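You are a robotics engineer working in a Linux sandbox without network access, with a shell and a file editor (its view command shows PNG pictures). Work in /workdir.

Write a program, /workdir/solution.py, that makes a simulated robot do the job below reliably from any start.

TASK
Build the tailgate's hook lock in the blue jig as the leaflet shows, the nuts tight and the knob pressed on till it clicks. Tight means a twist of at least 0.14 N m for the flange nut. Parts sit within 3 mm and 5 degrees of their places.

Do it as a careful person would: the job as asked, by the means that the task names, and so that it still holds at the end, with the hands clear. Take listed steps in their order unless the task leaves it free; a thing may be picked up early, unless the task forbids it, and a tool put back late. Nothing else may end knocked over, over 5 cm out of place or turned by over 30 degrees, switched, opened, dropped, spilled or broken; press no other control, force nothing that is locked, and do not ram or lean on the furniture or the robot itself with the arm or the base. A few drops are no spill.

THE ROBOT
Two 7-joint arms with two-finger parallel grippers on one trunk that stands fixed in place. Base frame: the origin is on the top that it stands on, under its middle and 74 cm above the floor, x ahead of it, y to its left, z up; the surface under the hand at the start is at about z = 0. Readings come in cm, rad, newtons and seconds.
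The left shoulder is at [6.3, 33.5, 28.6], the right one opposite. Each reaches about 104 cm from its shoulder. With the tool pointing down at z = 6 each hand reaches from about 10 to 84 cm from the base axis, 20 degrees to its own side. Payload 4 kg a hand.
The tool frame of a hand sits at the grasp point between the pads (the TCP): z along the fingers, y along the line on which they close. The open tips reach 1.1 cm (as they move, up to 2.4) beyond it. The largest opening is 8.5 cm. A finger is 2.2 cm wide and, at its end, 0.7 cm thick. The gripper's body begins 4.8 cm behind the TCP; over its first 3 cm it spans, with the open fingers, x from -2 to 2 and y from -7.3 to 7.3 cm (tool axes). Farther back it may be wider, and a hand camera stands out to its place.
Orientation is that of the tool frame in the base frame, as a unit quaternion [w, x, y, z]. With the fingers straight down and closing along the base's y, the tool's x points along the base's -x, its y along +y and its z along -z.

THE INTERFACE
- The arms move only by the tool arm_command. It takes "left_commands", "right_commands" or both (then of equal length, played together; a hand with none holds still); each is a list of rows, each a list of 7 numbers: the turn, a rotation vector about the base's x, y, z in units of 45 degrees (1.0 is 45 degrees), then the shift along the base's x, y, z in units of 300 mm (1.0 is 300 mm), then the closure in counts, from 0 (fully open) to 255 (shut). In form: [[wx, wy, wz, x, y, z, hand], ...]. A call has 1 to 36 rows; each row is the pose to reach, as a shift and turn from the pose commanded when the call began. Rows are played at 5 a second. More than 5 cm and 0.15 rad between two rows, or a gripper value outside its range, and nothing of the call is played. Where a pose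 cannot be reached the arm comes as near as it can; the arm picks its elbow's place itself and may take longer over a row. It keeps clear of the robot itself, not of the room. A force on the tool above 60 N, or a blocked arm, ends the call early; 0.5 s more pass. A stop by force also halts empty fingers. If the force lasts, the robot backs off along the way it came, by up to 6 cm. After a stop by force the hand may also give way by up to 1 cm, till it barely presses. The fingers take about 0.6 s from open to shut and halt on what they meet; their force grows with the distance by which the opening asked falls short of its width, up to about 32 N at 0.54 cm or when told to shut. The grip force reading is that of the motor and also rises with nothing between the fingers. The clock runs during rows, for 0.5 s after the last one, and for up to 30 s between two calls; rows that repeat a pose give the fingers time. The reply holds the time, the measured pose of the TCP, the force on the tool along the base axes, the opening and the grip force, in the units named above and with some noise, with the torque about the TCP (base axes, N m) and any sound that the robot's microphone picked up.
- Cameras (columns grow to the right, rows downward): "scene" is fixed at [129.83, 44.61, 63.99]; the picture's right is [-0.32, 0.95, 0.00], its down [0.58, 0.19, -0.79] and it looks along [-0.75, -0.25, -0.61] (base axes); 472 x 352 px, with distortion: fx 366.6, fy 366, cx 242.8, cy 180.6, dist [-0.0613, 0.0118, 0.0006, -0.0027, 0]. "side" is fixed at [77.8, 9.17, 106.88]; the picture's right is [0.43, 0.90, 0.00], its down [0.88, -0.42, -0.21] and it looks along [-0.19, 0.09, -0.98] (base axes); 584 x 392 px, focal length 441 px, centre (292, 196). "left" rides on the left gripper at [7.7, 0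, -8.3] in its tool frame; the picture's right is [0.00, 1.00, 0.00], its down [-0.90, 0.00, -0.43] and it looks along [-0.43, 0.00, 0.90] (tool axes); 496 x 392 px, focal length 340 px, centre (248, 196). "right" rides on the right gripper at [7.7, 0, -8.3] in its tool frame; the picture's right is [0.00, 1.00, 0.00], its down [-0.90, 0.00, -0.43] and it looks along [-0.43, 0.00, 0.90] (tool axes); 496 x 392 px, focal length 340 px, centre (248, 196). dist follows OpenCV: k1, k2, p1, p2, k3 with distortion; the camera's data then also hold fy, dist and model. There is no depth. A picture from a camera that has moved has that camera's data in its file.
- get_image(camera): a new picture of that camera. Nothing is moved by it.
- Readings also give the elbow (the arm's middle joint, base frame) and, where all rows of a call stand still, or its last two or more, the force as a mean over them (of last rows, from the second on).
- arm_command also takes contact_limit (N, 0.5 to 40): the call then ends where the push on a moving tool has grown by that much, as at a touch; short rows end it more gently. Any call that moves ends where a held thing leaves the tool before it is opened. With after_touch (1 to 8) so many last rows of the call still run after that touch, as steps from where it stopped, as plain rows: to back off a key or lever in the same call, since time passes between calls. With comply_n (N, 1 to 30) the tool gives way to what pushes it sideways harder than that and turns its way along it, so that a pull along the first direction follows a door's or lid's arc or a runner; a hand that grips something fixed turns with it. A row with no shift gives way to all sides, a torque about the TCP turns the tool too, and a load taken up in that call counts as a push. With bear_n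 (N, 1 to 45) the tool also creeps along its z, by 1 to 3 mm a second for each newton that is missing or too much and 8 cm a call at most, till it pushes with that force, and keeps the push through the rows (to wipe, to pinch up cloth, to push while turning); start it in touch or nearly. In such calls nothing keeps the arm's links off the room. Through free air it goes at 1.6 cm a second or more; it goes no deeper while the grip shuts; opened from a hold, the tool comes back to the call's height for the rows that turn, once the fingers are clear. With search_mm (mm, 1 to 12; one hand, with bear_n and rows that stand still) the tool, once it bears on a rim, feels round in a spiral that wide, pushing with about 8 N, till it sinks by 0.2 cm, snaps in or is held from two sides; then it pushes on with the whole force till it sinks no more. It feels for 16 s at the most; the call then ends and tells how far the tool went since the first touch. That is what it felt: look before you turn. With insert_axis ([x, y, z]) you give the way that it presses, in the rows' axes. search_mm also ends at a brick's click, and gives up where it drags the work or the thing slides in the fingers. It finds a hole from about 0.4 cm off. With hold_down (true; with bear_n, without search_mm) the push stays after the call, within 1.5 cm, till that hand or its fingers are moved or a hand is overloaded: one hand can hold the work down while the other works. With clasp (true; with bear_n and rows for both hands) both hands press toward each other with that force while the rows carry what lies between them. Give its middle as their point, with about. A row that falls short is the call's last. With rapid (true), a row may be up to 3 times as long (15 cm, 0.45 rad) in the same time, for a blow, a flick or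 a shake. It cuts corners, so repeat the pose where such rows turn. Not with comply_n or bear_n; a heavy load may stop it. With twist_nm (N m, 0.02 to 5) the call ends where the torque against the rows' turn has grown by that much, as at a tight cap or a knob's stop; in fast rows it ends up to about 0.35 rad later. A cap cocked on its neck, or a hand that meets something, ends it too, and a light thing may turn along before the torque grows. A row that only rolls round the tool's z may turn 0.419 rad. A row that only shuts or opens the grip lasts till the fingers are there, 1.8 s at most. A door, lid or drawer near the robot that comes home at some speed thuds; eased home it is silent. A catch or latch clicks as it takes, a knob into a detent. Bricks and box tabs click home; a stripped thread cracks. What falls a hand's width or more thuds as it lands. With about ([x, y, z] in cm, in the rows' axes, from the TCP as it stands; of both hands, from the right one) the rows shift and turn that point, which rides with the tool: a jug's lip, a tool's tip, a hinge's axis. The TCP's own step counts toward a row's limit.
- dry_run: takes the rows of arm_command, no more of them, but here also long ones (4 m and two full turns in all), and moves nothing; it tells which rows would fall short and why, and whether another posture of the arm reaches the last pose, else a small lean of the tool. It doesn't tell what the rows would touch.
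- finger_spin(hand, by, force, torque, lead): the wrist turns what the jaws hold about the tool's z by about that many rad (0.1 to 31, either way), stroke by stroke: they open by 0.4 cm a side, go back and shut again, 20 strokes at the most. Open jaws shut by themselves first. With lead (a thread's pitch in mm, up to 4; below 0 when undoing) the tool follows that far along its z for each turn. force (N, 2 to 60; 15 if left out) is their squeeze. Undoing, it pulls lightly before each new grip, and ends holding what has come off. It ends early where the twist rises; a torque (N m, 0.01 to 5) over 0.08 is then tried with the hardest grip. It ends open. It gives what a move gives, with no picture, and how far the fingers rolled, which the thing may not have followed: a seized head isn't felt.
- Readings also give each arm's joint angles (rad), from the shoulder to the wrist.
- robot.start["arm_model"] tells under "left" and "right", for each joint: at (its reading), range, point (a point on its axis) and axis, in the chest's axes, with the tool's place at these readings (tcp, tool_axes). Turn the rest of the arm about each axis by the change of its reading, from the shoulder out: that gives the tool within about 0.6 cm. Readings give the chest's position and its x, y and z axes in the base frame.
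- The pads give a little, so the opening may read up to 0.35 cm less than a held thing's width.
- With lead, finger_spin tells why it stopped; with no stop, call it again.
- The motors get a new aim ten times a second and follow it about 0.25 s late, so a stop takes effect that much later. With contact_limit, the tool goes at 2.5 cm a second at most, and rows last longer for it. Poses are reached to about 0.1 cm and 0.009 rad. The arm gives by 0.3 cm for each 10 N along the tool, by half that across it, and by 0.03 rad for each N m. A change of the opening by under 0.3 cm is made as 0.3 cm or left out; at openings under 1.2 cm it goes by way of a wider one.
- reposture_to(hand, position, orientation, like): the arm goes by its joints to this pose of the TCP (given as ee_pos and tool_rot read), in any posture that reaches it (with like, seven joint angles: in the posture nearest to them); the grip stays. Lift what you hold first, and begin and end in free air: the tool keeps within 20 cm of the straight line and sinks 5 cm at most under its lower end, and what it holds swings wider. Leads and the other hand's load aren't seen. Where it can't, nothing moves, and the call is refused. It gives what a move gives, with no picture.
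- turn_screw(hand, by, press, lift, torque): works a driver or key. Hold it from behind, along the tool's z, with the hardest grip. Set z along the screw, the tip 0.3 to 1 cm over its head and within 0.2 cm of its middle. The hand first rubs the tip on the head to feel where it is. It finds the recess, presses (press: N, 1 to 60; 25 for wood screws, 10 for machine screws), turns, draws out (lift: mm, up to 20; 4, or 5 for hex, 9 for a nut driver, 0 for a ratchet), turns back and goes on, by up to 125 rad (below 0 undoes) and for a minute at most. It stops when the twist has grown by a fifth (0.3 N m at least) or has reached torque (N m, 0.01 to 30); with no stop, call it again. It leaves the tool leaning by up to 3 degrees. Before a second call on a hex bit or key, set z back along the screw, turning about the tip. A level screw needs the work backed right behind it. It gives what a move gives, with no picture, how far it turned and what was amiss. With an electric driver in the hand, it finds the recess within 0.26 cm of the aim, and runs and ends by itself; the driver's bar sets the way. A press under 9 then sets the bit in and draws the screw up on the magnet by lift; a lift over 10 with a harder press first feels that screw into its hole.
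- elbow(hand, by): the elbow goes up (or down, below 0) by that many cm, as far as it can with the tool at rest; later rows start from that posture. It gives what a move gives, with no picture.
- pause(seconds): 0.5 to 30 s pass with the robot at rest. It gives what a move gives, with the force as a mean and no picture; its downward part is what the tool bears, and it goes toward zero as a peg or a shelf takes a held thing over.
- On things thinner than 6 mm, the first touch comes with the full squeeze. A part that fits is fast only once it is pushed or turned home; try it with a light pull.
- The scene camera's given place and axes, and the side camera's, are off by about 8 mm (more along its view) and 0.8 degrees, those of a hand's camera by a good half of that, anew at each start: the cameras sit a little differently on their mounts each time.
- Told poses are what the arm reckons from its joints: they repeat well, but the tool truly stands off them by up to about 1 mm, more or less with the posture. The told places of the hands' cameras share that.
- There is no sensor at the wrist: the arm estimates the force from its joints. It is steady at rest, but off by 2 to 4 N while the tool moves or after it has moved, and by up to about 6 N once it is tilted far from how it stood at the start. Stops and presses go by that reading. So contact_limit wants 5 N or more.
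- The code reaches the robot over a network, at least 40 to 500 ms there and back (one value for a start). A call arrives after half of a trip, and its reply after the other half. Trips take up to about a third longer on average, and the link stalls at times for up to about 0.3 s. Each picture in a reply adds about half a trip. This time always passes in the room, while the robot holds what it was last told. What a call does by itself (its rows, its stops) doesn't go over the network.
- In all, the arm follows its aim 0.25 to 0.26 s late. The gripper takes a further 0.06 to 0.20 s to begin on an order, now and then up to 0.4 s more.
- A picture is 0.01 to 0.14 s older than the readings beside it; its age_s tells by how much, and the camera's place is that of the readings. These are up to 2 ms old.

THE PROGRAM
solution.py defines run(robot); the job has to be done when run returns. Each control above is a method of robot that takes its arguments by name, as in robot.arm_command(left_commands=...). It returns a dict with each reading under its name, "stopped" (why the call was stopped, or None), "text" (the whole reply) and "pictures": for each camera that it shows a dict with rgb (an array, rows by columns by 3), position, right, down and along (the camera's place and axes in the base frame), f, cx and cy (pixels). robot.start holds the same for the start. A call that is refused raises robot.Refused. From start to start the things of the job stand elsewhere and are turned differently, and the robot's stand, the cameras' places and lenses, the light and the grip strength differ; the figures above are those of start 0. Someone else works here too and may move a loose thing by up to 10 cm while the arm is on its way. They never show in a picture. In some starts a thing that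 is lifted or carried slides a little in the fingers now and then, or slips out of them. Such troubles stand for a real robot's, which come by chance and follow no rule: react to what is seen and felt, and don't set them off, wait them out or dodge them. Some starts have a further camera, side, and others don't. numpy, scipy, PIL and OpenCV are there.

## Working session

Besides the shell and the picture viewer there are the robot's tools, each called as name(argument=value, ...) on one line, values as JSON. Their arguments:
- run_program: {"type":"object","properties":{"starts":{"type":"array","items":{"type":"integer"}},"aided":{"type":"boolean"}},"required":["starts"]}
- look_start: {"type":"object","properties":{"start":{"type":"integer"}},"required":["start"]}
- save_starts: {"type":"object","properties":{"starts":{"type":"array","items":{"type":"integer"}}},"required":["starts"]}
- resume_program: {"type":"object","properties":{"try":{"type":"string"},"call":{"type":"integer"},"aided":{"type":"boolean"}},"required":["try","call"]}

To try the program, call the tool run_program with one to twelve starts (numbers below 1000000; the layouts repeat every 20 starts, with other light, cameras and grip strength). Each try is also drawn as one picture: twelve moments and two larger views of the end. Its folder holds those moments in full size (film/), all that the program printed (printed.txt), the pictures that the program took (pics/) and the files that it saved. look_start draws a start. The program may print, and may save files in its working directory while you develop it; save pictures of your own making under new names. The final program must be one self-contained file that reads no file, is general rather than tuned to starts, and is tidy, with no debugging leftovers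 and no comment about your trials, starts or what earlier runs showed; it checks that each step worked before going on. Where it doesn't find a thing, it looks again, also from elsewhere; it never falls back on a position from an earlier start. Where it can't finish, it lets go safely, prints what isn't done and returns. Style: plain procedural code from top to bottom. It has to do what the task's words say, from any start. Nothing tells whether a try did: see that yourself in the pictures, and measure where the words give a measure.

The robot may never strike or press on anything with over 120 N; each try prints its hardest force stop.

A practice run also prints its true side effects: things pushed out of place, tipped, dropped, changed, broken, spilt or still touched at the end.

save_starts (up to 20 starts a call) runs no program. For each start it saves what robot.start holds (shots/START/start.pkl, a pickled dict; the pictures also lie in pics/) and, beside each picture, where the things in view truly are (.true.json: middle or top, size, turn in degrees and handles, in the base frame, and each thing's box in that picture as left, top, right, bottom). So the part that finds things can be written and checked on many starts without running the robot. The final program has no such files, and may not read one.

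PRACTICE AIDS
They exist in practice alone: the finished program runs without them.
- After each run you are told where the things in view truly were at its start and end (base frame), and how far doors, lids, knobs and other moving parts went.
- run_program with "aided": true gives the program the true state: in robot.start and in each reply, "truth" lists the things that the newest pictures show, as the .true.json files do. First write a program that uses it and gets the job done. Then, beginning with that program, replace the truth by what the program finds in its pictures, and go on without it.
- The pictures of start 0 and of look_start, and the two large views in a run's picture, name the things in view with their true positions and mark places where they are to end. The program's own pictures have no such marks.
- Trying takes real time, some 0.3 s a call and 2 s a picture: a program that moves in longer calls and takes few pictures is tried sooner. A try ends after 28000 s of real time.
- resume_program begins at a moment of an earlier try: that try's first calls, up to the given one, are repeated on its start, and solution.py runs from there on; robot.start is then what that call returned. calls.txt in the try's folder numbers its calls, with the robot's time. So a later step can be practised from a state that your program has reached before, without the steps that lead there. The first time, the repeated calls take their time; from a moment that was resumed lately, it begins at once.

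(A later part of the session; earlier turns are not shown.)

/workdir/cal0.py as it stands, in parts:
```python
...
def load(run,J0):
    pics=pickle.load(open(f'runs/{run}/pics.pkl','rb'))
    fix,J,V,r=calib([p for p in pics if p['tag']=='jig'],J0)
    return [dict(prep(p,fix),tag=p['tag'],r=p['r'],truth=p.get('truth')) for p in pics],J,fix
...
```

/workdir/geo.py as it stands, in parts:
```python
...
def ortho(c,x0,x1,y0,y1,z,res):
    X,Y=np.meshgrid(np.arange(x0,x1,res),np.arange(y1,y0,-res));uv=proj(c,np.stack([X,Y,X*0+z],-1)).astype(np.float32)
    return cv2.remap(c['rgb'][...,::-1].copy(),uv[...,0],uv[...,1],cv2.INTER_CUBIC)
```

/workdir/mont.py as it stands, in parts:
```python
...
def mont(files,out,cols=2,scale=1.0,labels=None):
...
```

```bash
cd /workdir; cat cal0.py; cat solution.py; cat geo.py; cat mont.py; ls start0/pics shots/0/pics; cat shots/0/pics/000_scene.true.json | head -80
```

```text
from vis0 import *
import pickle
from mont import mont
JM=model([box(-15,15,-6.8,6.8,0,1)],[(x,y,.85,1.1) for x in(-13.8,13.8) for y in(-5.6,5.6)],step=.5)
def calib(pics,J,m=JM,free_z=False,reaches=(20,12,6,3,2,2,2)):
    V=[prep(p) for p in pics];fix=np.eye(4)
    B=[dict(v,img=cv2.GaussianBlur(np.repeat(200*(v['img'][...,2:]>1.25*v['img'][...,:1]+4),3,2).astype(np.float32),(0,0),1)) for v in V]
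    for reach in reaches:
        A=[];b=[];w=[];idx=[]
        for k,v in enumerate(V if reach<6 else B):
            v['cam']=v['told']@fix;P,T,i=outline(m,J,v['cam'][:3,3]);s=(P[:,2]>.9)&(P[:,2]<(1.05 if reach>5 else 9));P,T=P[s],T[s]
            off,G,ww,_,_=measure(v,P,T,reach);C=v['cam']
            A.append(np.c_[G,np.cross(P-J[:3,3],G),-G@C[:3,:3],-np.cross(P-C[:3,3],G)@C[:3,:3]]);b.append(off);w.append(ww);idx.append(off*0+k)
        A,b,w,idx=map(np.concatenate,(A,b,w,idx));fr=[0,1,6,7,8,9,10,11]+([2] if free_z and reach<3 else [])
        d=np.zeros(12)
        for it in range(12):
            ww=w/(1+((b-A@d)/max(.5,reach/5))**2);d[fr]=np.linalg.solve((A[:,fr].T*ww)@A[:,fr]+1e-3*np.eye(len(fr)),(A[:,fr].T*ww)@b)
        J=frame(J[:3,3]+d[:3],rot(d[3:6])@J[:3,:3]);fix=fix@twist(d[6:])
    r=b-A@d
    for v in V:v['cam']=v['told']@fix
    return fix,J,V,[round(float(np.sqrt(np.average(np.minimum(r[idx==k]**2,1),weights=w[idx==k]))),2) for k in range(len(V))]
def load(run,J0):
    pics=pickle.load(open(f'runs/{run}/pics.pkl','rb'))
    fix,J,V,r=calib([p for p in pics if p['tag']=='jig'],J0)
    return [dict(prep(p,fix),tag=p['tag'],r=p['r'],truth=p.get('truth')) for p in pics],J,fix
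def grid(im,x0,y1,res,d=1):
    for x in np.arange(np.ceil(x0),x0+im.shape[1]*res,d):
        for y in np.arange(np.floor(y1),y1-im.shape[0]*res,-d): cv2.circle(im,(round((x-x0)/res),round((y1-y)/res)),1 if x or y else 3,(0,255,255) if x%5 or y%5 else (0,0,255),-1)
    return im
RUNS=(('004_start0',flat(49.7,15.5,0,np.pi)),('005_start12',flat(50,-15.5,0,0)),('005_start15',flat(50,15.5,0,np.pi)))
if __name__=='__main__':
  D={}
  for run,J0 in RUNS:
    pics=[p for p in pickle.load(open(f'runs/{run}/pics.pkl','rb')) if p['tag']=='jig']
    for fz in (0,1):
        fix,J,V,r=calib(pics,J0,free_z=fz)
        print(run,J[:3,3].round(3),np.arctan2(J[1,0],J[0,0]).round(4),fix[:3,3].round(3),Rotation.from_matrix(fix[:3,:3]).as_rotvec().round(4),r)
    D[run]=load(run,J0);print([v['tag'] for v in D[run][0]])
  pickle.dump(D,open('D.pkl','wb'))
  mont([v['rgb'][...,::-1] for k in list(D)[1:] for v in D[k][0] if v['tag']!='jig'],'v/a.png',5,.8)
import numpy as np, pickle, time
from scipy.spatial.transform import Rotation as Rot
def quat(R):
    q=Rot.from_matrix(R).as_quat(); return [float(q[3]),float(q[0]),float(q[1]),float(q[2])]
def rmat(q): return Rot.from_quat([q[1],q[2],q[3],q[0]]).as_matrix()
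def rv(v): return Rot.from_rotvec(v).as_matrix()
def lg(R): return Rot.from_matrix(R).as_rotvec()
def toolR(yaw,tilt=0.):
    # yaw: azimuth of the look direction (-x tool); tilt>0: fingers point forward along the look direction
    return rv([0,0,yaw])@rv([0,-tilt,0])@np.diag([-1.,1,-1])
CAM=np.array([7.7,0,-8.3]); ALONG=np.array([-.4305,0,.9026])
class A: pass
def fk(m,q):
    R=np.eye(3);t=np.zeros(3);P=[];X=[]
    for i in range(7):
        p=np.array(m['point'][i]);a=np.array(m['axis'][i]);a=a/np.linalg.norm(a)
        P.append(R@p+t);X.append(R@a)
        Ri=rv(a*(q[i]-m['at'][i]));t=t+R@(p-Ri@p);R=R@Ri
    c=np.array([0,0,28.57])
    return R@np.array(m['tcp'])+t+c,R@np.array(m['tool_axes']).T,np.array(P)+c,np.array(X)
def ik(m,p,R,q0,fix3=True):
    q=np.array(q0,float)
    if fix3:q[2]=0
    for it in range(100):
        pp,RR,P,X=fk(m,q);e=np.r_[(p-pp)/30,lg(R@RR.T)]
        if np.linalg.norm(e)<1e-4:return q
        J=np.r_[np.cross(X,pp-P).T/30,X.T]
        if fix3:J[:,2]=0
        d=J.T@np.linalg.solve(J@J.T+1e-3*np.eye(6),e);q+=d*min(1,.3/np.abs(d).max())
    return None
def note(r):
    A.r=r;return r
def pose(h=None):
    h=h or A.h;return np.array(A.r[h+'_ee_pos']),rmat(A.r[h+'_tool_rot'])
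def joints(h=None): return np.array(A.r[(h or A.h)+'_joint angles'])
def move(p,R=None,g=None,h=None,step=4.,hold=0,**kw):
    h=h or A.h;p0,R0=pose(h)
    if g is not None:A.g=g
    d=np.array(p,float)-p0;w=lg(R@R0.T) if R is not None else np.zeros(3)
    n=int(max(1,np.ceil(np.linalg.norm(d)/step),np.ceil(np.linalg.norm(w)/.14)))
    rows=[[*map(float,w*i/n/(np.pi/4)),*map(float,d*i/n/30),A.g] for i in range(1,n+1)]
    rows+=[rows[-1]]*hold
    r=note(A.robot.arm_command(**{h+'_commands':rows},**kw))
    if r['stopped']:print('STOP',r['stopped'])
    return r
def repost(p,R,h=None):
    h=h or A.h;m=A.model[h];p=np.array(p,float)
    w=p-31*R[:,2];b=np.array(m['point'][0]);az=np.arctan2(w[1]-b[1],w[0]-b[0])
    q=ik(m,p,R,[az*m['axis'][0][2],.8,0,1.4,0,.9,0])
    if q is None:print('no ik',p);return False
    q=(q+np.pi)%(2*np.pi)-np.pi
    try:r=note(A.robot.reposture_to(hand=h,position=list(map(float,p)),orientation=quat(R),like=list(map(float,np.clip(q,-3.05,3.05)))))
    except A.robot.Refused as e:print('refused',p,q.round(2),e);return False
    if r['stopped']:print('STOP',r['stopped'])
    return True
def snap(tag=''):
    r=A.robot.get_image(camera=A.h);pic=dict(r['pictures'][A.h]);pic['tag']=tag
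    pic['r']={k:v for k,v in A.r.items() if k!='pictures'};A.ir=r;pic['hand']=A.h
    A.pics.append(pic);return pic
def begin(robot,h):
    A.robot=robot;A.r=robot.start;A.h=h;A.g=0;A.pics=[];A.model=robot.start.get('arm_model') or pickle.load(open('/workdir/shots/0/start.pkl','rb'))['arm_model']
def save(): pickle.dump(A.pics,open('pics.pkl','wb'))
def viewpose(tgt,yaw,tilt,dist):
    R=toolR(yaw,tilt);return np.array(tgt)-R@ALONG*dist-R@CAM,R
def run(robot):
    tr=robot.start['truth'];t0=time.time()
    fam=np.mean([t['centre'][1] for t in tr])>0
    h,o=('left','right') if fam else ('right','left');s=1 if fam else -1
    begin(robot,h);base=np.array([6,33*s])
    move(pose(o)[0]*[1,1,0]+[0,0,42],h=o)
    move([46,-25*s,42],h=o)
    move(pose()[0]*[1,1,0]+[0,0,36])
    def view(tgt,rel,tilt,dist,tag):
        az=np.arctan2(tgt[1]-base[1],tgt[0]-base[0])
        p,R=viewpose(tgt,az+np.pi+np.radians(rel),np.radians(tilt),dist)
        d=np.linalg.norm(p-31*R[:,2]-[*base,28.6])
        if d>72.5 or d<27:return
        if not A.pics or np.linalg.norm(lg(R@pose()[1].T))>2.6 or tag!=A.pics[-1]['tag']:
            move(pose()[0]*[1,1,0]+[0,0,max(pose()[0][2],20)])
            if not repost(p*[1,1,0]+[0,0,max(p[2],20)],R):return
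        move(p,R,hold=2);snap(tag);A.pics[-1]['truth']=tr
    J=np.array([50,15.5*s,1.])
    for rel,tilt,dist in [(-135,0,30),(-70,0,28),(0,0,30),(0,-25,28),(70,0,28),(135,0,30)]: view(J,rel,tilt,dist,'jig')
    for t in tr:
        if t['name'] in('back plate','cover plate','lock hook','lock lever','safety pin','link pin'):
            c=np.array(t['centre']);d=np.linalg.norm(c[:2]-base)
            if 24<d<72 and c[0]>14 and c[1]*s>-3:
                for rel,tilt,dist in [(-100,0,20),(0,-25,20),(0,5,20),(100,0,20)]: view(c,rel,tilt,dist,t['name'])
    print(len(A.pics),time.time()-t0)
    save()
import numpy as np, cv2, pickle, json
def ray(c,u,v):
    x=(u-c['cx'])/c['f']; y=(v-c['cy'])/c.get('fy',c['f'])
    if 'dist' in c:
        K=np.array([[c['f'],0,c['cx']],[0,c.get('fy',c['f']),c['cy']],[0,0,1]])
        x,y=cv2.undistortPoints(np.array([[[u,v]]],float),K,np.array(c['dist'],float))[0,0]
    d=np.array(c['along'])+x*np.array(c['right'])+y*np.array(c['down'])
    return np.array(c['position'],float),d/np.linalg.norm(d)
def tri(obs):
    A=np.zeros((3,3));b=np.zeros(3)
    for c,u,v in obs:
        o,d=ray(c,u,v);M=np.eye(3)-np.outer(d,d);A+=M;b+=M@o
    return np.linalg.solve(A,b)
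def onz(c,u,v,z):
    o,d=ray(c,u,v);return o+d*(z-o[2])/d[2]
def proj(c,P):
    d=P-np.array(c['position']);z=d@np.array(c['along']);x=d@np.array(c['right'])/z;y=d@np.array(c['down'])/z
    if 'dist' in c:
        k1,k2,p1,p2,k3=c['dist'];r=x*x+y*y;s=1+k1*r+k2*r*r+k3*r**3
        x,y=x*s+2*p1*x*y+p2*(r+2*x*x),y*s+p1*(r+2*y*y)+2*p2*x*y
    return np.stack([c['cx']+c['f']*x,c['cy']+c.get('fy',c['f'])*y],-1)
def ortho(c,x0,x1,y0,y1,z,res):
    X,Y=np.meshgrid(np.arange(x0,x1,res),np.arange(y1,y0,-res));uv=proj(c,np.stack([X,Y,X*0+z],-1)).astype(np.float32)
    return cv2.remap(c['rgb'][...,::-1].copy(),uv[...,0],uv[...,1],cv2.INTER_CUBIC)
import sys,cv2,numpy as np
def mont(files,out,cols=2,scale=1.0,labels=None):
    ims=[cv2.imread(f) if isinstance(f,str) else f for f in files]
    ims=[cv2.resize(i,None,fx=scale,fy=scale,interpolation=cv2.INTER_CUBIC) for i in ims]
    h=max(i.shape[0] for i in ims);w=max(i.shape[1] for i in ims)
    rows=(len(ims)+cols-1)//cols
    M=np.zeros((rows*h,cols*w,3),np.uint8)
    for k,i in enumerate(ims):
        r,c=divmod(k,cols);M[r*h:r*h+i.shape[0],c*w:c*w+i.shape[1]]=i
        lab=labels[k] if labels else (files[k][-28:] if isinstance(files[k],str) else '')
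        cv2.putText(M,lab,(c*w+3,r*h+12),0,0.4,(0,255,0),1)
    cv2.imwrite(out,M)
if __name__=='__main__':
    mont(sys.argv[4:],sys.argv[1],int(sys.argv[2]),float(sys.argv[3]))
shots/0/pics:
000_left.json
000_left.png
000_left.true.json
000_right.json
000_right.png
000_right.true.json
000_scene.json
000_scene.png
000_scene.true.json
000_side.json
000_side.png
000_side.true.json

start0/pics:
000_left.json
000_left.png
000_right.json
000_right.png
000_scene.json
000_scene.png
000_side.json
000_side.png
{"time_s": 0.0, "things": [{"name": "back plate", "centre": [82.4, -2.2, 2.8], "size": [15.6, 9.3, 5.5], "yaw": 140.0, "tilt": 0, "foot_top_z": [0.0, 5.5], "box": [85, 202, 164, 261]}, {"name": "lock hook", "centre": [88.6, 16.7, 0.5], "size": [11.3, 7.1, 1.0], "yaw": -33.0, "tilt": 0, "foot_top_z": [0.0, 1.0], "box": [157, 256, 215, 294]}, {"name": "lock lever", "centre": [84.0, 30.6, 1.4], "size": [10.9, 6.0, 2.8], "yaw": 149.0, "tilt": 0, "foot_top_z": [0.0, 2.8], "box": [233, 249, 275, 296]}, {"name": "link bar", "centre": [70.0, 22.5, 0.4], "size": [8.8, 2.0, 0.8], "yaw": 111.0, "tilt": 0, "foot_top_z": [0.0, 0.8], "box": [225, 214, 262, 224]}, {"name": "pivot bush", "centre": [36.1, 32.9, 1.7], "size": [1.6, 1.6, 3.3], "yaw": 175.0, "tilt": 0, "foot_top_z": [0.0, 3.3], "box": [309, 141, 315, 153]}, {"name": "thrust washer", "centre": [51.0, 31.5, 1.4], "size": [3.0, 3.0, 0.4], "yaw": 180.0, "tilt": 0, "foot_top_z": [1.2, 1.6], "box": [291, 172, 303, 180]}, {"name": "spacer collar", "centre": [39.8, 36.2, 0.9], "size": [2.5, 2.5, 1.8], "yaw": -83.0, "tilt": 0, "foot_top_z": [0.0, 1.8], "box": [316, 153, 325, 162]}, {"name": "link pin", "centre": [27.5, 33.0, 3.9], "size": [1.6, 1.6, 2.7], "yaw": 180.0, "tilt": 0, "foot_top_z": [2.5, 5.2], "box": [316, 121, 321, 126]},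 {"name": "pivot bush", "centre": [41.4, 24.6, 1.7], "size": [1.6, 1.6, 3.3], "yaw": 140.0, "tilt": 0, "foot_top_z": [0.0, 3.3], "box": [278, 146, 284, 158]}, {"name": "thrust washer", "centre": [45.0, 31.5, 1.4], "size": [3.0, 3.0, 0.4], "yaw": 180.0, "tilt": 0, "foot_top_z": [1.2, 1.6], "box": [297, 159, 307, 167]}, {"name": "spacer collar", "centre": [8.2, 11.0, 0.9], "size": [2.5, 2.5, 1.8], "yaw": 162.0, "tilt": 0, "foot_top_z": [0.0, 1.8], "box": [263, 95, 271, 102]}, {"name": "link pin", "centre": [22.0, 33.0, 3.9], "size": [1.6, 1.6, 2.7], "yaw": -180.0, "tilt": 0, "foot_top_z": [2.5, 5.2], "box": [318, 113, 324, 118]}, {"name": "rubber buffer", "centre": [55.3, 4.6, 1.7], "size": [2.2, 2.2, 3.3], "yaw": -59.0, "tilt": 0, "foot_top_z": [0.0, 3.3], "box": [195, 159, 203, 174]}, {"name": "cover plate", "centre": [23.6, 16.3, 1.2], "size": [14.6, 8.7, 2.4], "yaw": -176.0, "tilt": 0, "foot_top_z": [0.0, 2.4], "box": [253, 111, 285, 135]}, {"name": "safety pin", "centre": [12.4, 20.2, 0.8], "size": [2.2, 2.2, 5.8], "yaw": 0.0, "tilt": 81, "foot_top_z": [-0.9, 2.5], "box": [280, 102, 296, 111]}, {"name": "flange nut", "centre": [56.5, 26.0, 0.7], "size": [2.2, 2.2, 1.4], "yaw": -85.0, "tilt": 0, "foot_top_z": [0.0, 1.4], "box": [268, 182, 276, 191]}]}
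```

```bash
cd /workdir; python3 mont.py v/a.png 2 1.6 start0/pics/000_scene.png start0/pics/000_side.png shots/0/pics/000_left.png shots/0/pics/000_right.png; ls pics; ls runs/004_start0 runs/004_start0/pics | head -60
```

```text
runs/004_start0:
calls.txt
film
film.png
pics
pics.pkl
printed.txt
solution.py

runs/004_start0/pics:
000_left.json
000_left.png
000_right.json
000_right.png
000_scene.json
000_scene.png
000_side.json
000_side.png
007_left.json
007_left.png
011_left.json
011_left.png
014_left.json
014_left.png
018_left.json
018_left.png
022_left.json
022_left.png
025_left.json
025_left.png
029_left.json
029_left.png
033_left.json
033_left.png
036_left.json
036_left.png
040_left.json
040_left.png
044_left.json
044_left.png
047_left.json
047_left.png
051_left.json
051_left.png
055_left.json
055_left.png
057_left.json
057_left.png
060_left.json
060_left.png
062_left.json
062_left.png
064_left.json
064_left.png
067_left.json
067_left.png
069_left.json
069_left.png
072_left.json
072_left.png
```

View /workdir/v/a.png

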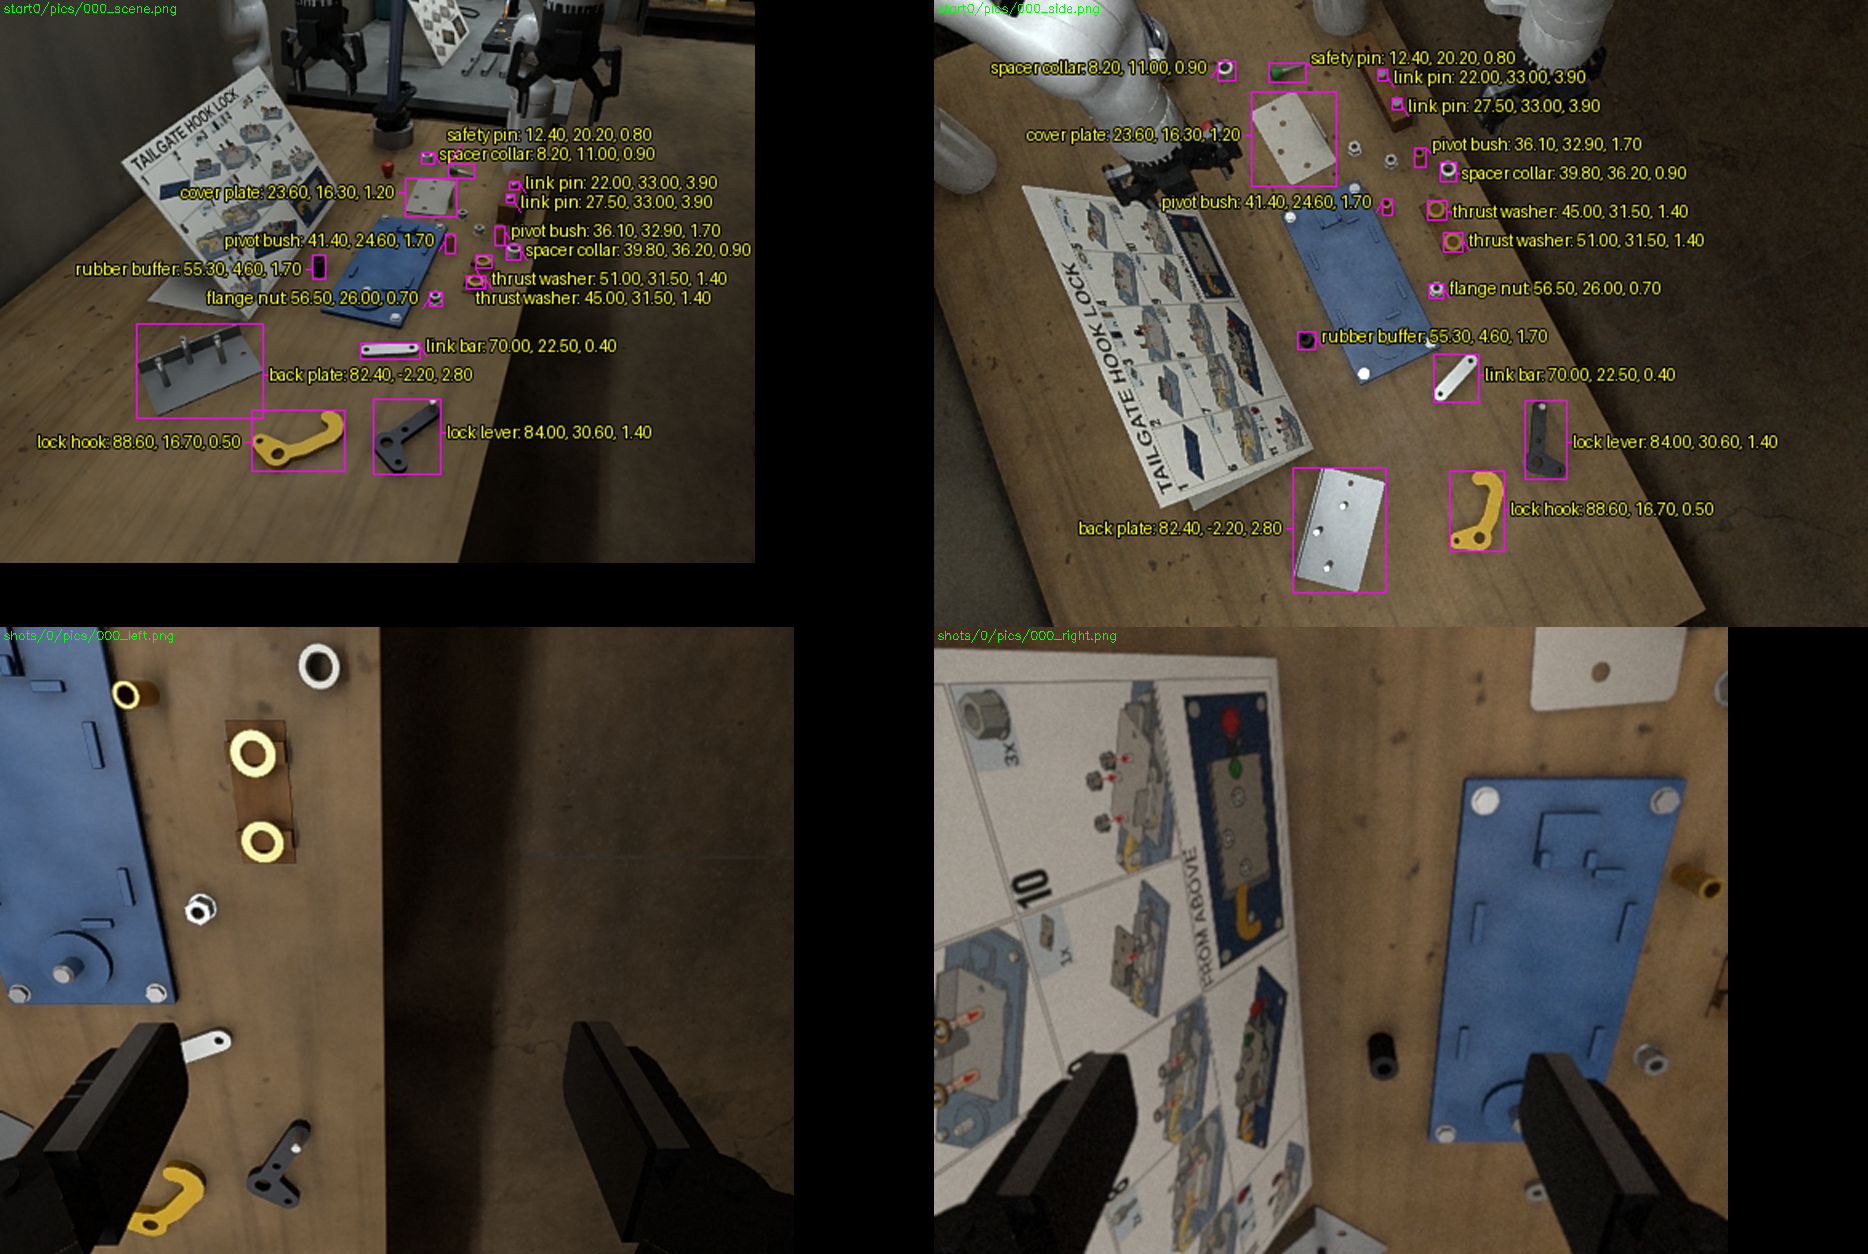

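```bash
cd /workdir; cat > t.py <<'E'
import pickle,cv2,numpy as np
from mont import mont
from geo import *
ims=[]
for s in range(20):
    st=pickle.load(open(f'shots/{s}/start.pkl','rb'))
    c=st['pictures'].get('side') or st['pictures']['scene']
    im=ortho(c,-5,105,-42,42,1,.23)
    ims.append(cv2.convertScaleAbs(im,alpha=1.5))
mont(ims,'v/a.png',4,1,[str(i) for i in range(20)])
print([ (s,list(pickle.load(open(f'shots/{s}/start.pkl','rb'))['pictures'])) for s in range(20)])
E
python3 t.py; ls runs/003_start0/pics runs/002_start0/pics | grep png | head -60
```

```text
[(0, ['scene', 'right', 'left', 'side']), (1, ['scene', 'right', 'left', 'side']), (2, ['scene', 'right', 'left', 'side']), (3, ['scene', 'right', 'left', 'side']), (4, ['scene', 'right', 'left', 'side']), (5, ['scene', 'right', 'left', 'side']), (6, ['scene', 'right', 'left', 'side']), (7, ['scene', 'right', 'left', 'side']), (8, ['scene', 'right', 'left', 'side']), (9, ['scene', 'right', 'left', 'side']), (10, ['scene', 'right', 'left', 'side']), (11, ['scene', 'right', 'left', 'side']), (12, ['scene', 'right', 'left', 'side']), (13, ['scene', 'right', 'left', 'side']), (14, ['scene', 'right', 'left', 'side']), (15, ['scene', 'right', 'left', 'side']), (16, ['scene', 'right', 'left', 'side']), (17, ['scene', 'right', 'left', 'side']), (18, ['scene', 'right', 'left', 'side']), (19, ['scene', 'right', 'left', 'side'])]
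000_left.png
000_right.png
000_scene.png
000_side.png
006_left.png
008_left.png
011_left.png
013_left.png
015_left.png
018_left.png
020_left.png
022_left.png
025_left.png
027_left.png
029_left.png
033_left.png
000_left.png
000_right.png
000_scene.png
000_side.png
007_left.png
```

View /workdir/v/a.png

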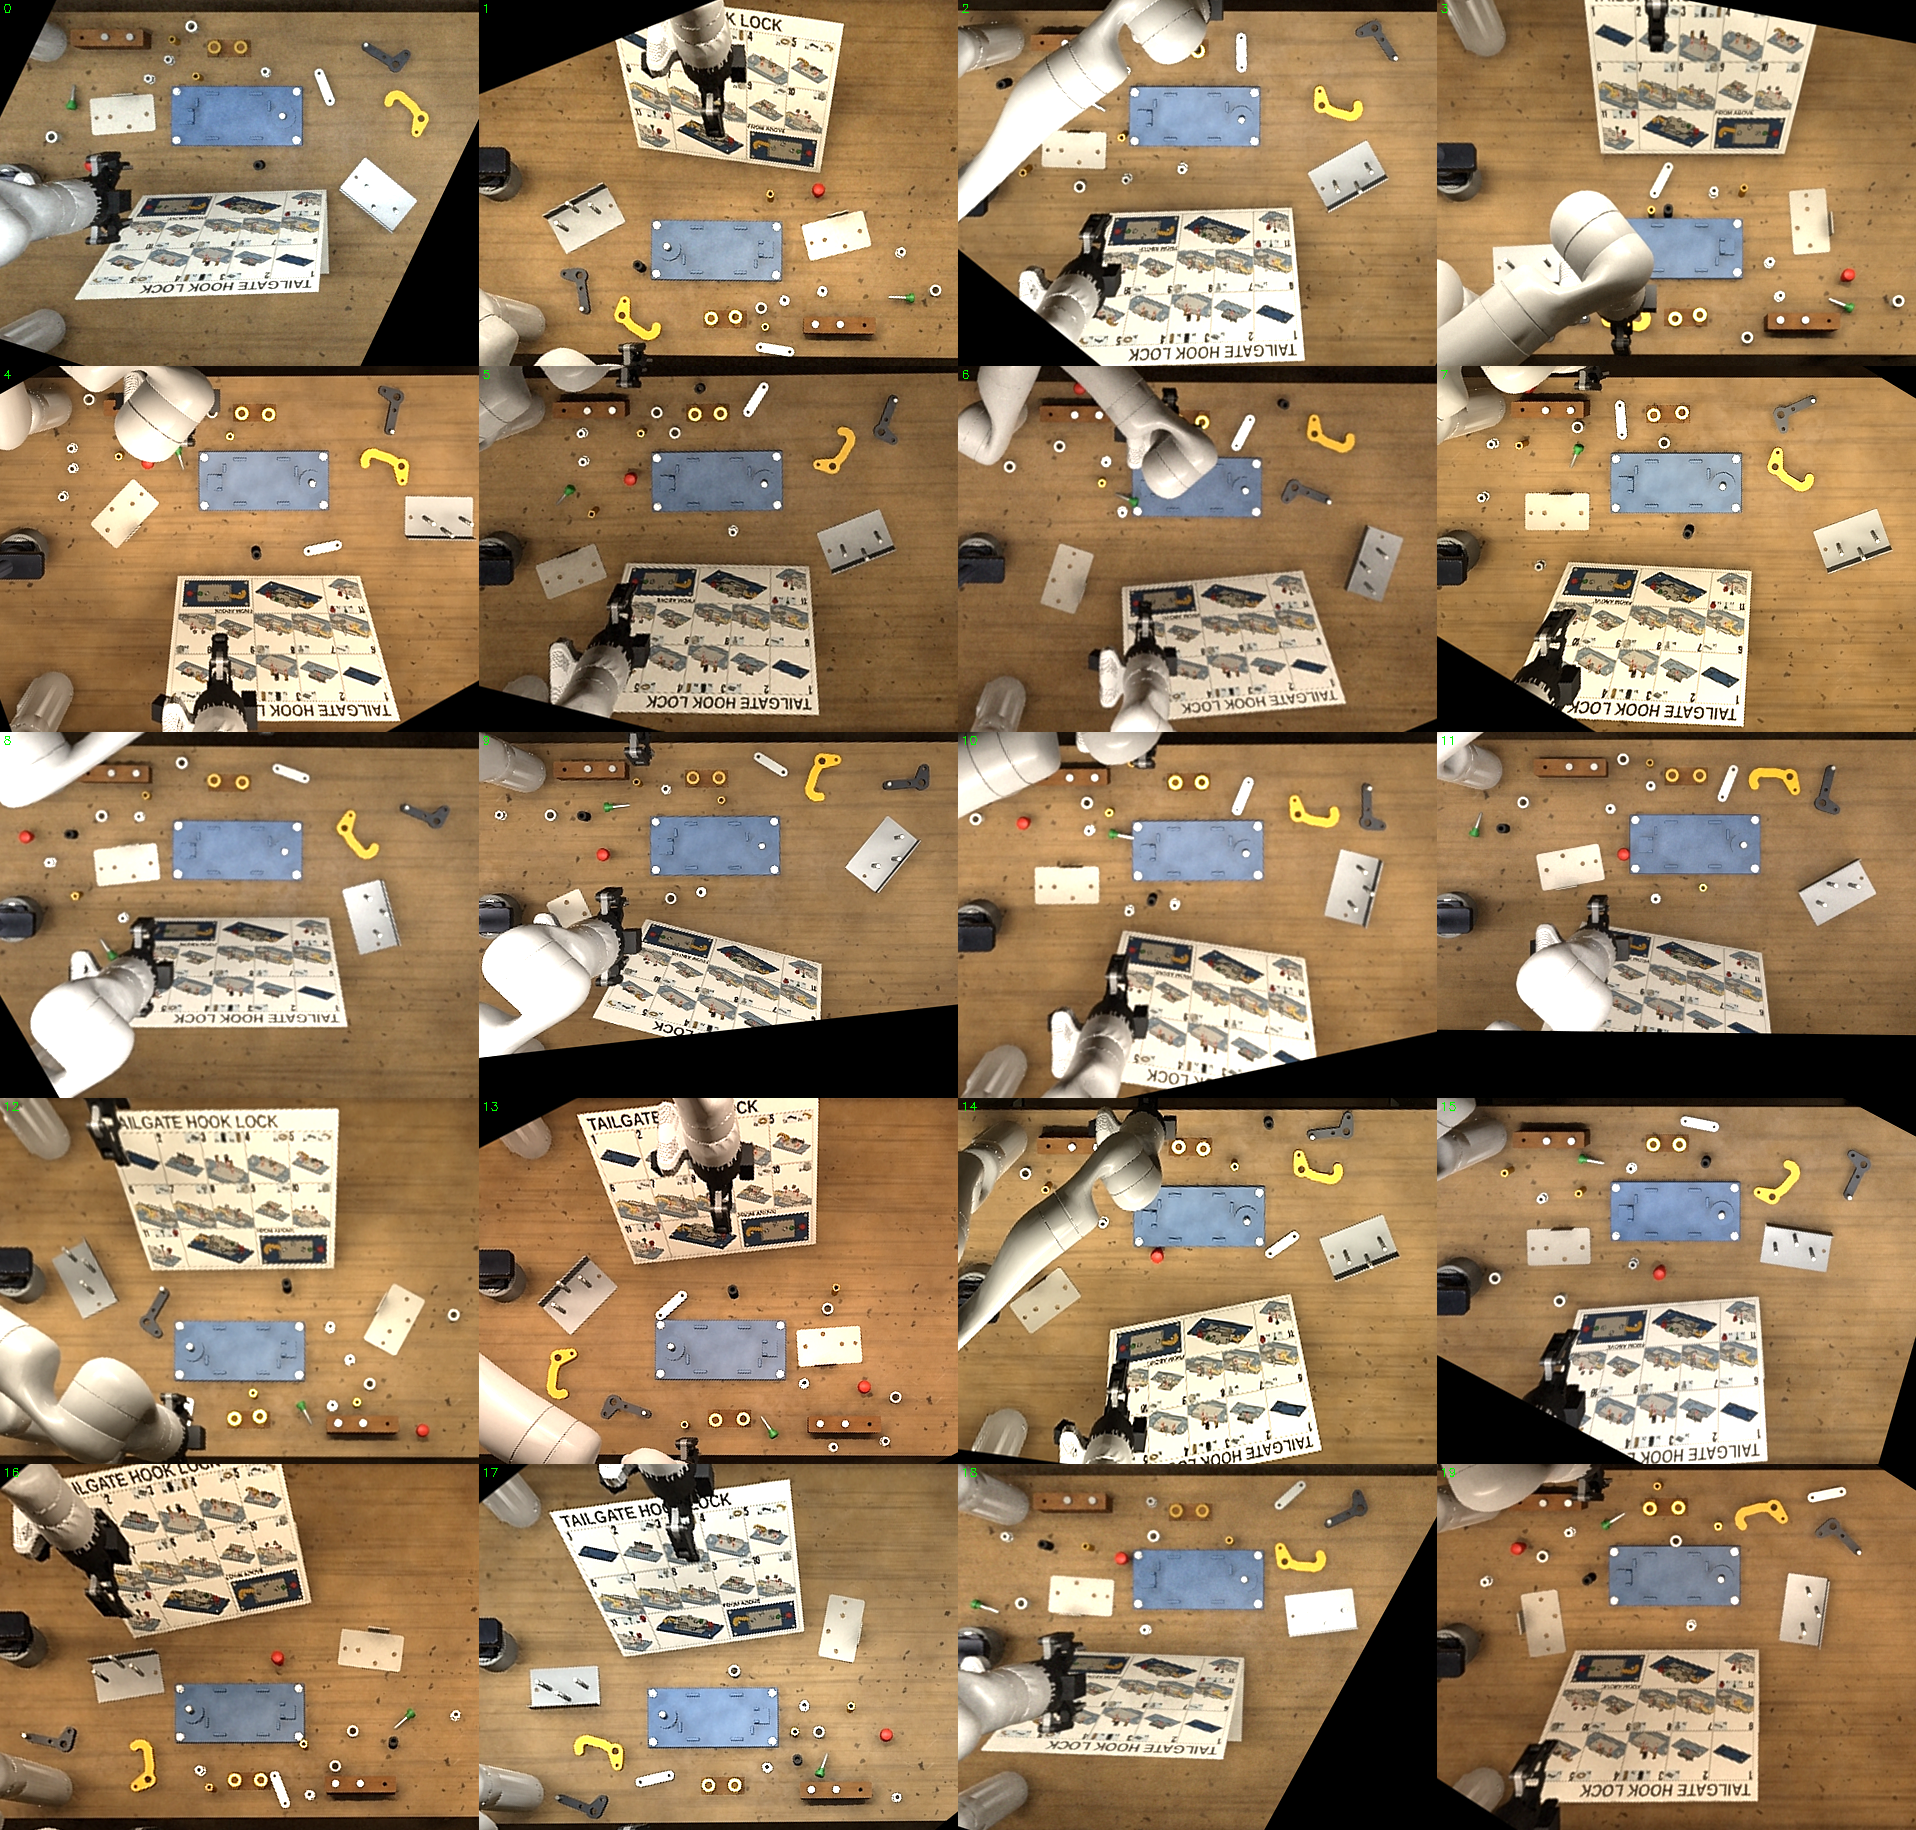

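```bash
cd /workdir; python3 mont.py v/a.png 4 1.0 runs/003_start0/pics/0{06,08,11,13,15,18,20,22,25,27,29,33}_left.png; python3 - <<'E'
import cv2
im=cv2.imread('/workdir/v/a.png');cv2.imwrite('/workdir/v/a.png',cv2.convertScaleAbs(im,alpha=1.4))
E
```

```text
[ WARN:0@0.009] global loadsave.cpp:275 findDecoder imread_('runs/003_start0/pics/006_left.png'): can't open/read file: check file path/integrity
[ WARN:0@0.009] global loadsave.cpp:275 findDecoder imread_('runs/003_start0/pics/008_left.png'): can't open/read file: check file path/integrity
[ WARN:0@0.009] global loadsave.cpp:275 findDecoder imread_('runs/003_start0/pics/011_left.png'): can't open/read file: check file path/integrity
[ WARN:0@0.009] global loadsave.cpp:275 findDecoder imread_('runs/003_start0/pics/013_left.png'): can't open/read file: check file path/integrity
[ WARN:0@0.009] global loadsave.cpp:275 findDecoder imread_('runs/003_start0/pics/015_left.png'): can't open/read file: check file path/integrity
[ WARN:0@0.009] global loadsave.cpp:275 findDecoder imread_('runs/003_start0/pics/018_left.png'): can't open/read file: check file path/integrity
[ WARN:0@0.009] global loadsave.cpp:275 findDecoder imread_('runs/003_start0/pics/020_left.png'): can't open/read file: check file path/integrity
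[ WARN:0@0.009] global loadsave.cpp:275 findDecoder imread_('runs/003_start0/pics/022_left.png'): can't open/read file: check file path/integrity
[ WARN:0@0.009] global loadsave.cpp:275 findDecoder imread_('runs/003_start0/pics/025_left.png'): can't open/read file: check file path/integrity
[ WARN:0@0.009] global loadsave.cpp:275 findDecoder imread_('runs/003_start0/pics/027_left.png'): can't open/read file: check file path/integrity
[ WARN:0@0.009] global loadsave.cpp:275 findDecoder imread_('runs/003_start0/pics/029_left.png'): can't open/read file: check file path/integrity
[ WARN:0@0.009] global loadsave.cpp:275 findDecoder imread_('runs/003_start0/pics/033_left.png'): can't open/read file: check file path/integrity
Traceback (most recent call last):
  File "/workdir/mont.py", line 14, in <module>
    mont(sys.argv[4:],sys.argv[1],int(sys.argv[2]),float(sys.argv[3]))
    ~~~~^^^^^^^^^^^^^^^^^^^^^^^^^^^^^^^^^^^^^^^^^^^^^^^^^^^^^^^^^^^^^^
  File "/workdir/mont.py", line 4, in mont
    ims=[cv2.resize(i,None,fx=scale,fy=scale,interpolation=cv2.INTER_CUBIC) for i in ims]
         ~~~~~~~~~~^^^^^^^^^^^^^^^^^^^^^^^^^^^^^^^^^^^^^^^^^^^^^^^^^^^^^^^^
cv2.error: OpenCV(4.12.0) /io/opencv/modules/imgproc/src/resize.cpp:4208: error: (-215:Assertion failed) !ssize.empty() in function 'resize'
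```

View /workdir/v/a.png

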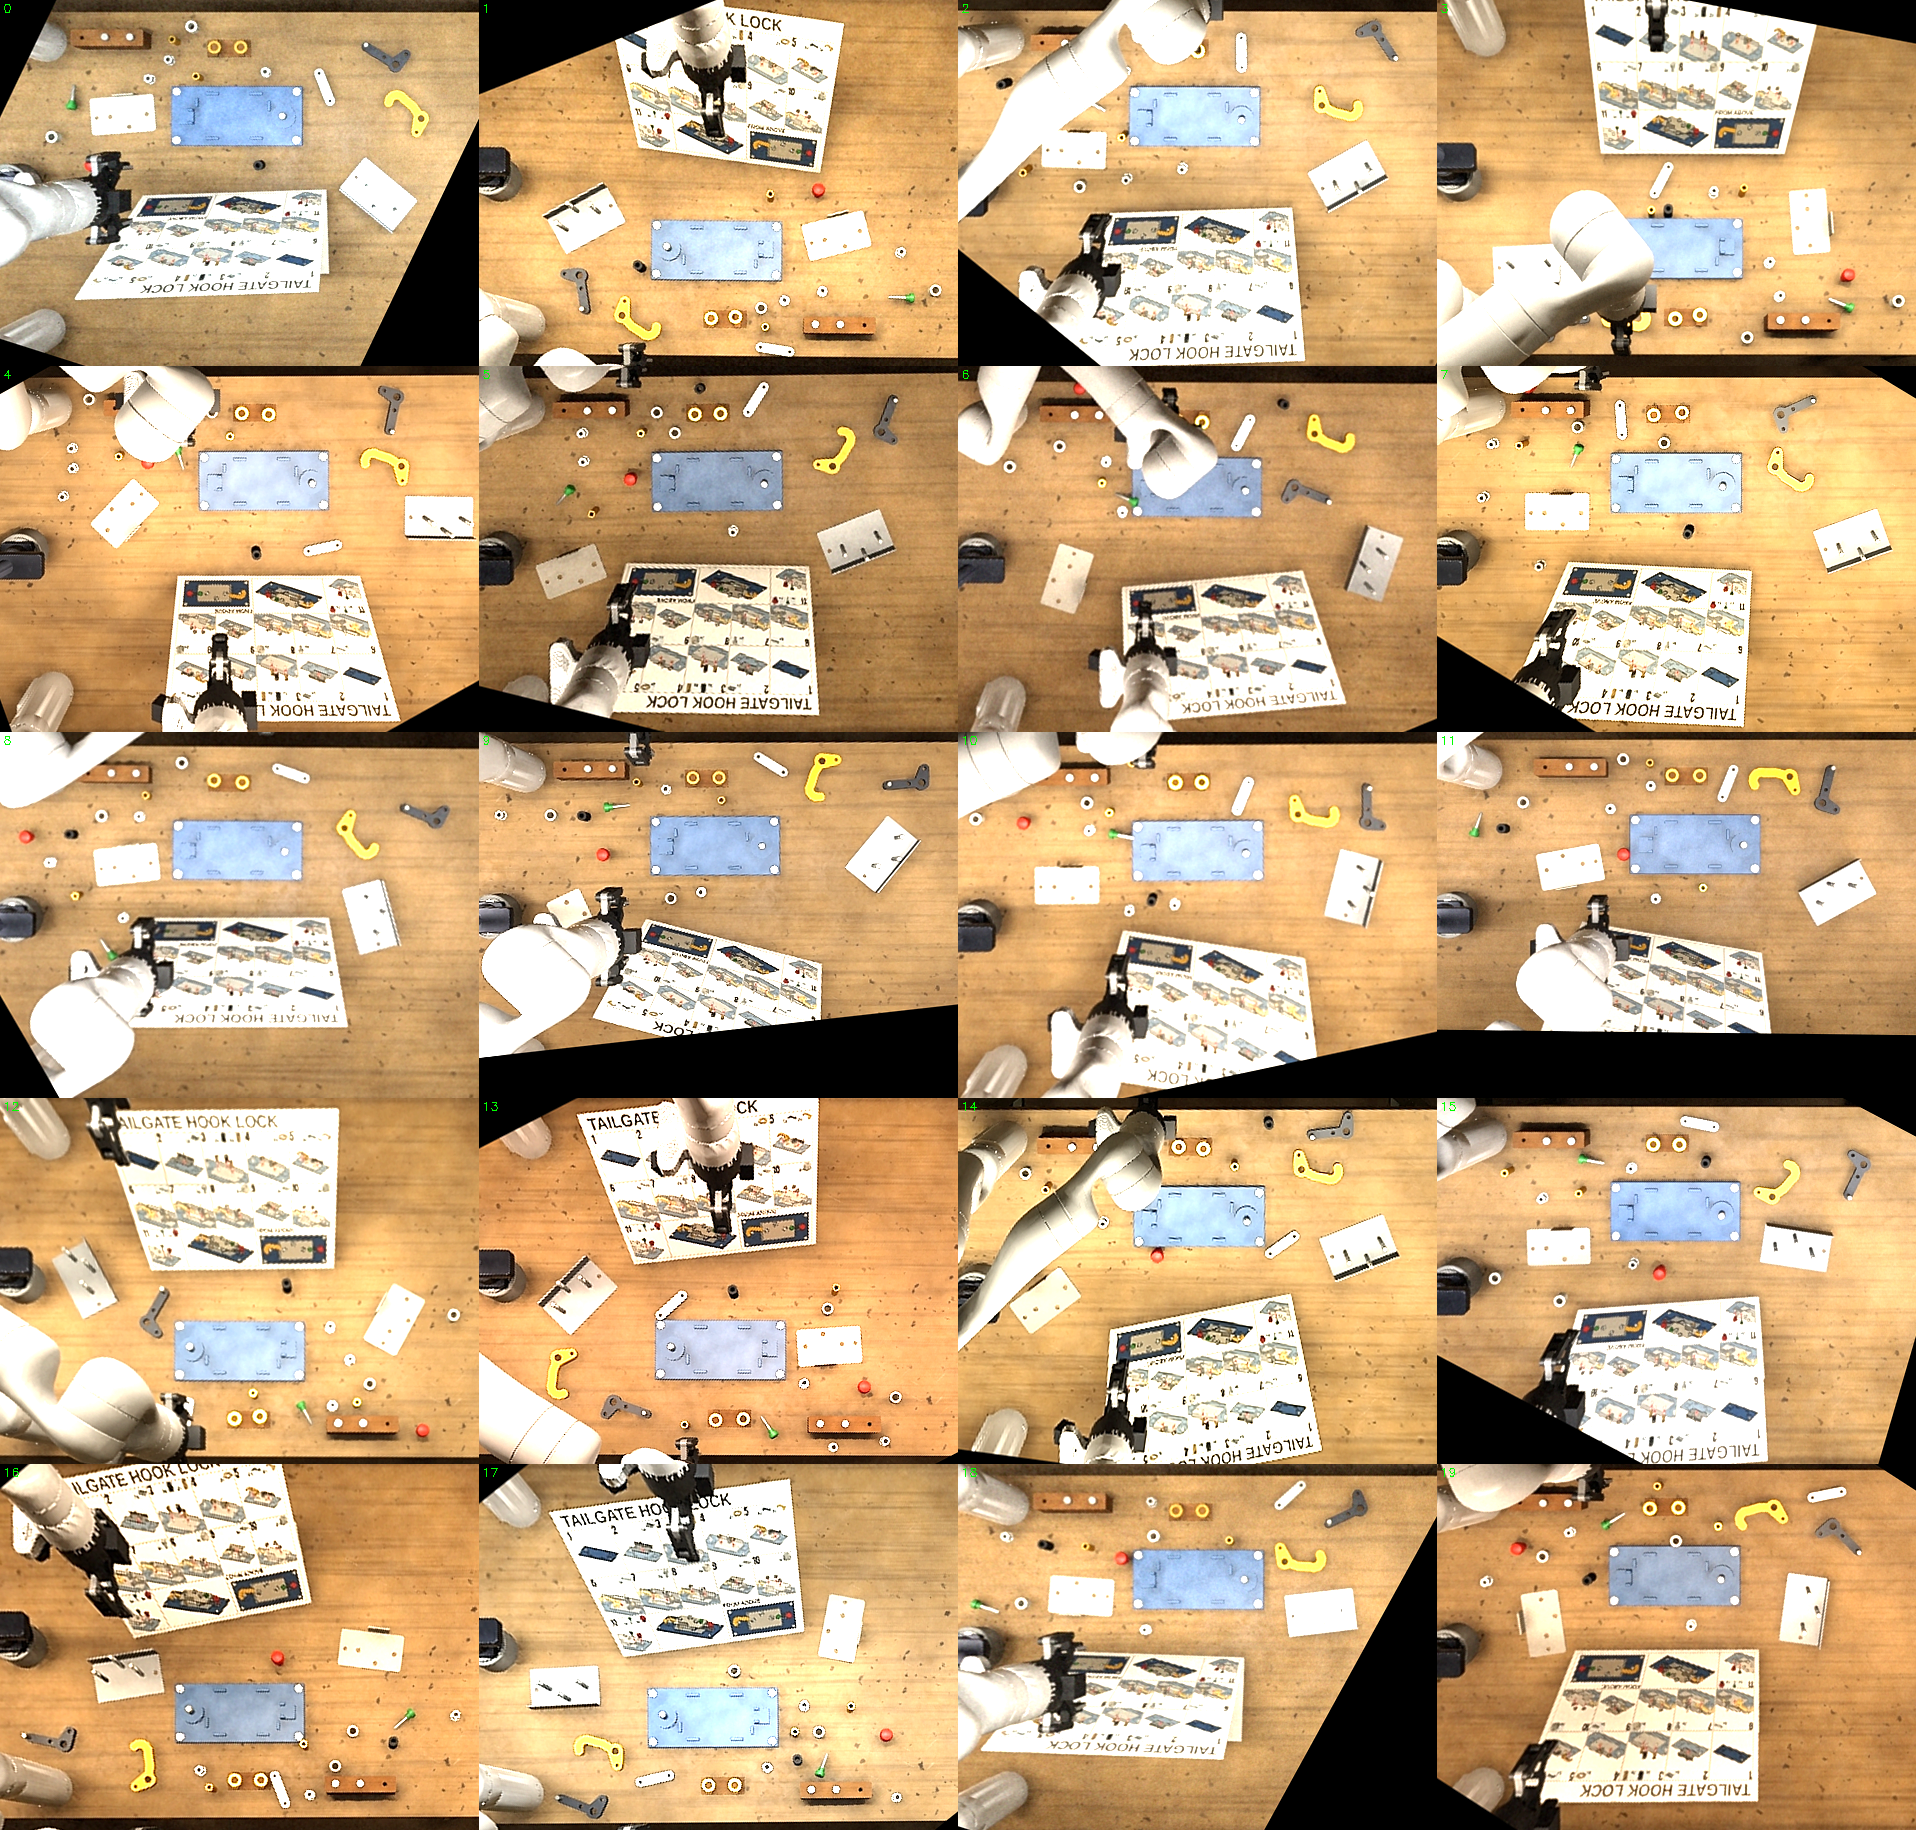

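```bash
cd /workdir; ls runs/00[23]*/pics/*.png | wc -l; python3 - <<'E'
import cv2,glob
from mont import mont
f=sorted(glob.glob('runs/002_start0/pics/*_left.png'))[1:]
print(f)
mont([cv2.convertScaleAbs(cv2.imread(x),alpha=1.4) for x in f],'v/a.png',4,1.)
E
```

```text
21
['runs/002_start0/pics/006_left.png', 'runs/002_start0/pics/008_left.png', 'runs/002_start0/pics/011_left.png', 'runs/002_start0/pics/013_left.png', 'runs/002_start0/pics/015_left.png', 'runs/002_start0/pics/018_left.png', 'runs/002_start0/pics/020_left.png', 'runs/002_start0/pics/022_left.png', 'runs/002_start0/pics/025_left.png', 'runs/002_start0/pics/027_left.png', 'runs/002_start0/pics/029_left.png', 'runs/002_start0/pics/033_left.png']
```

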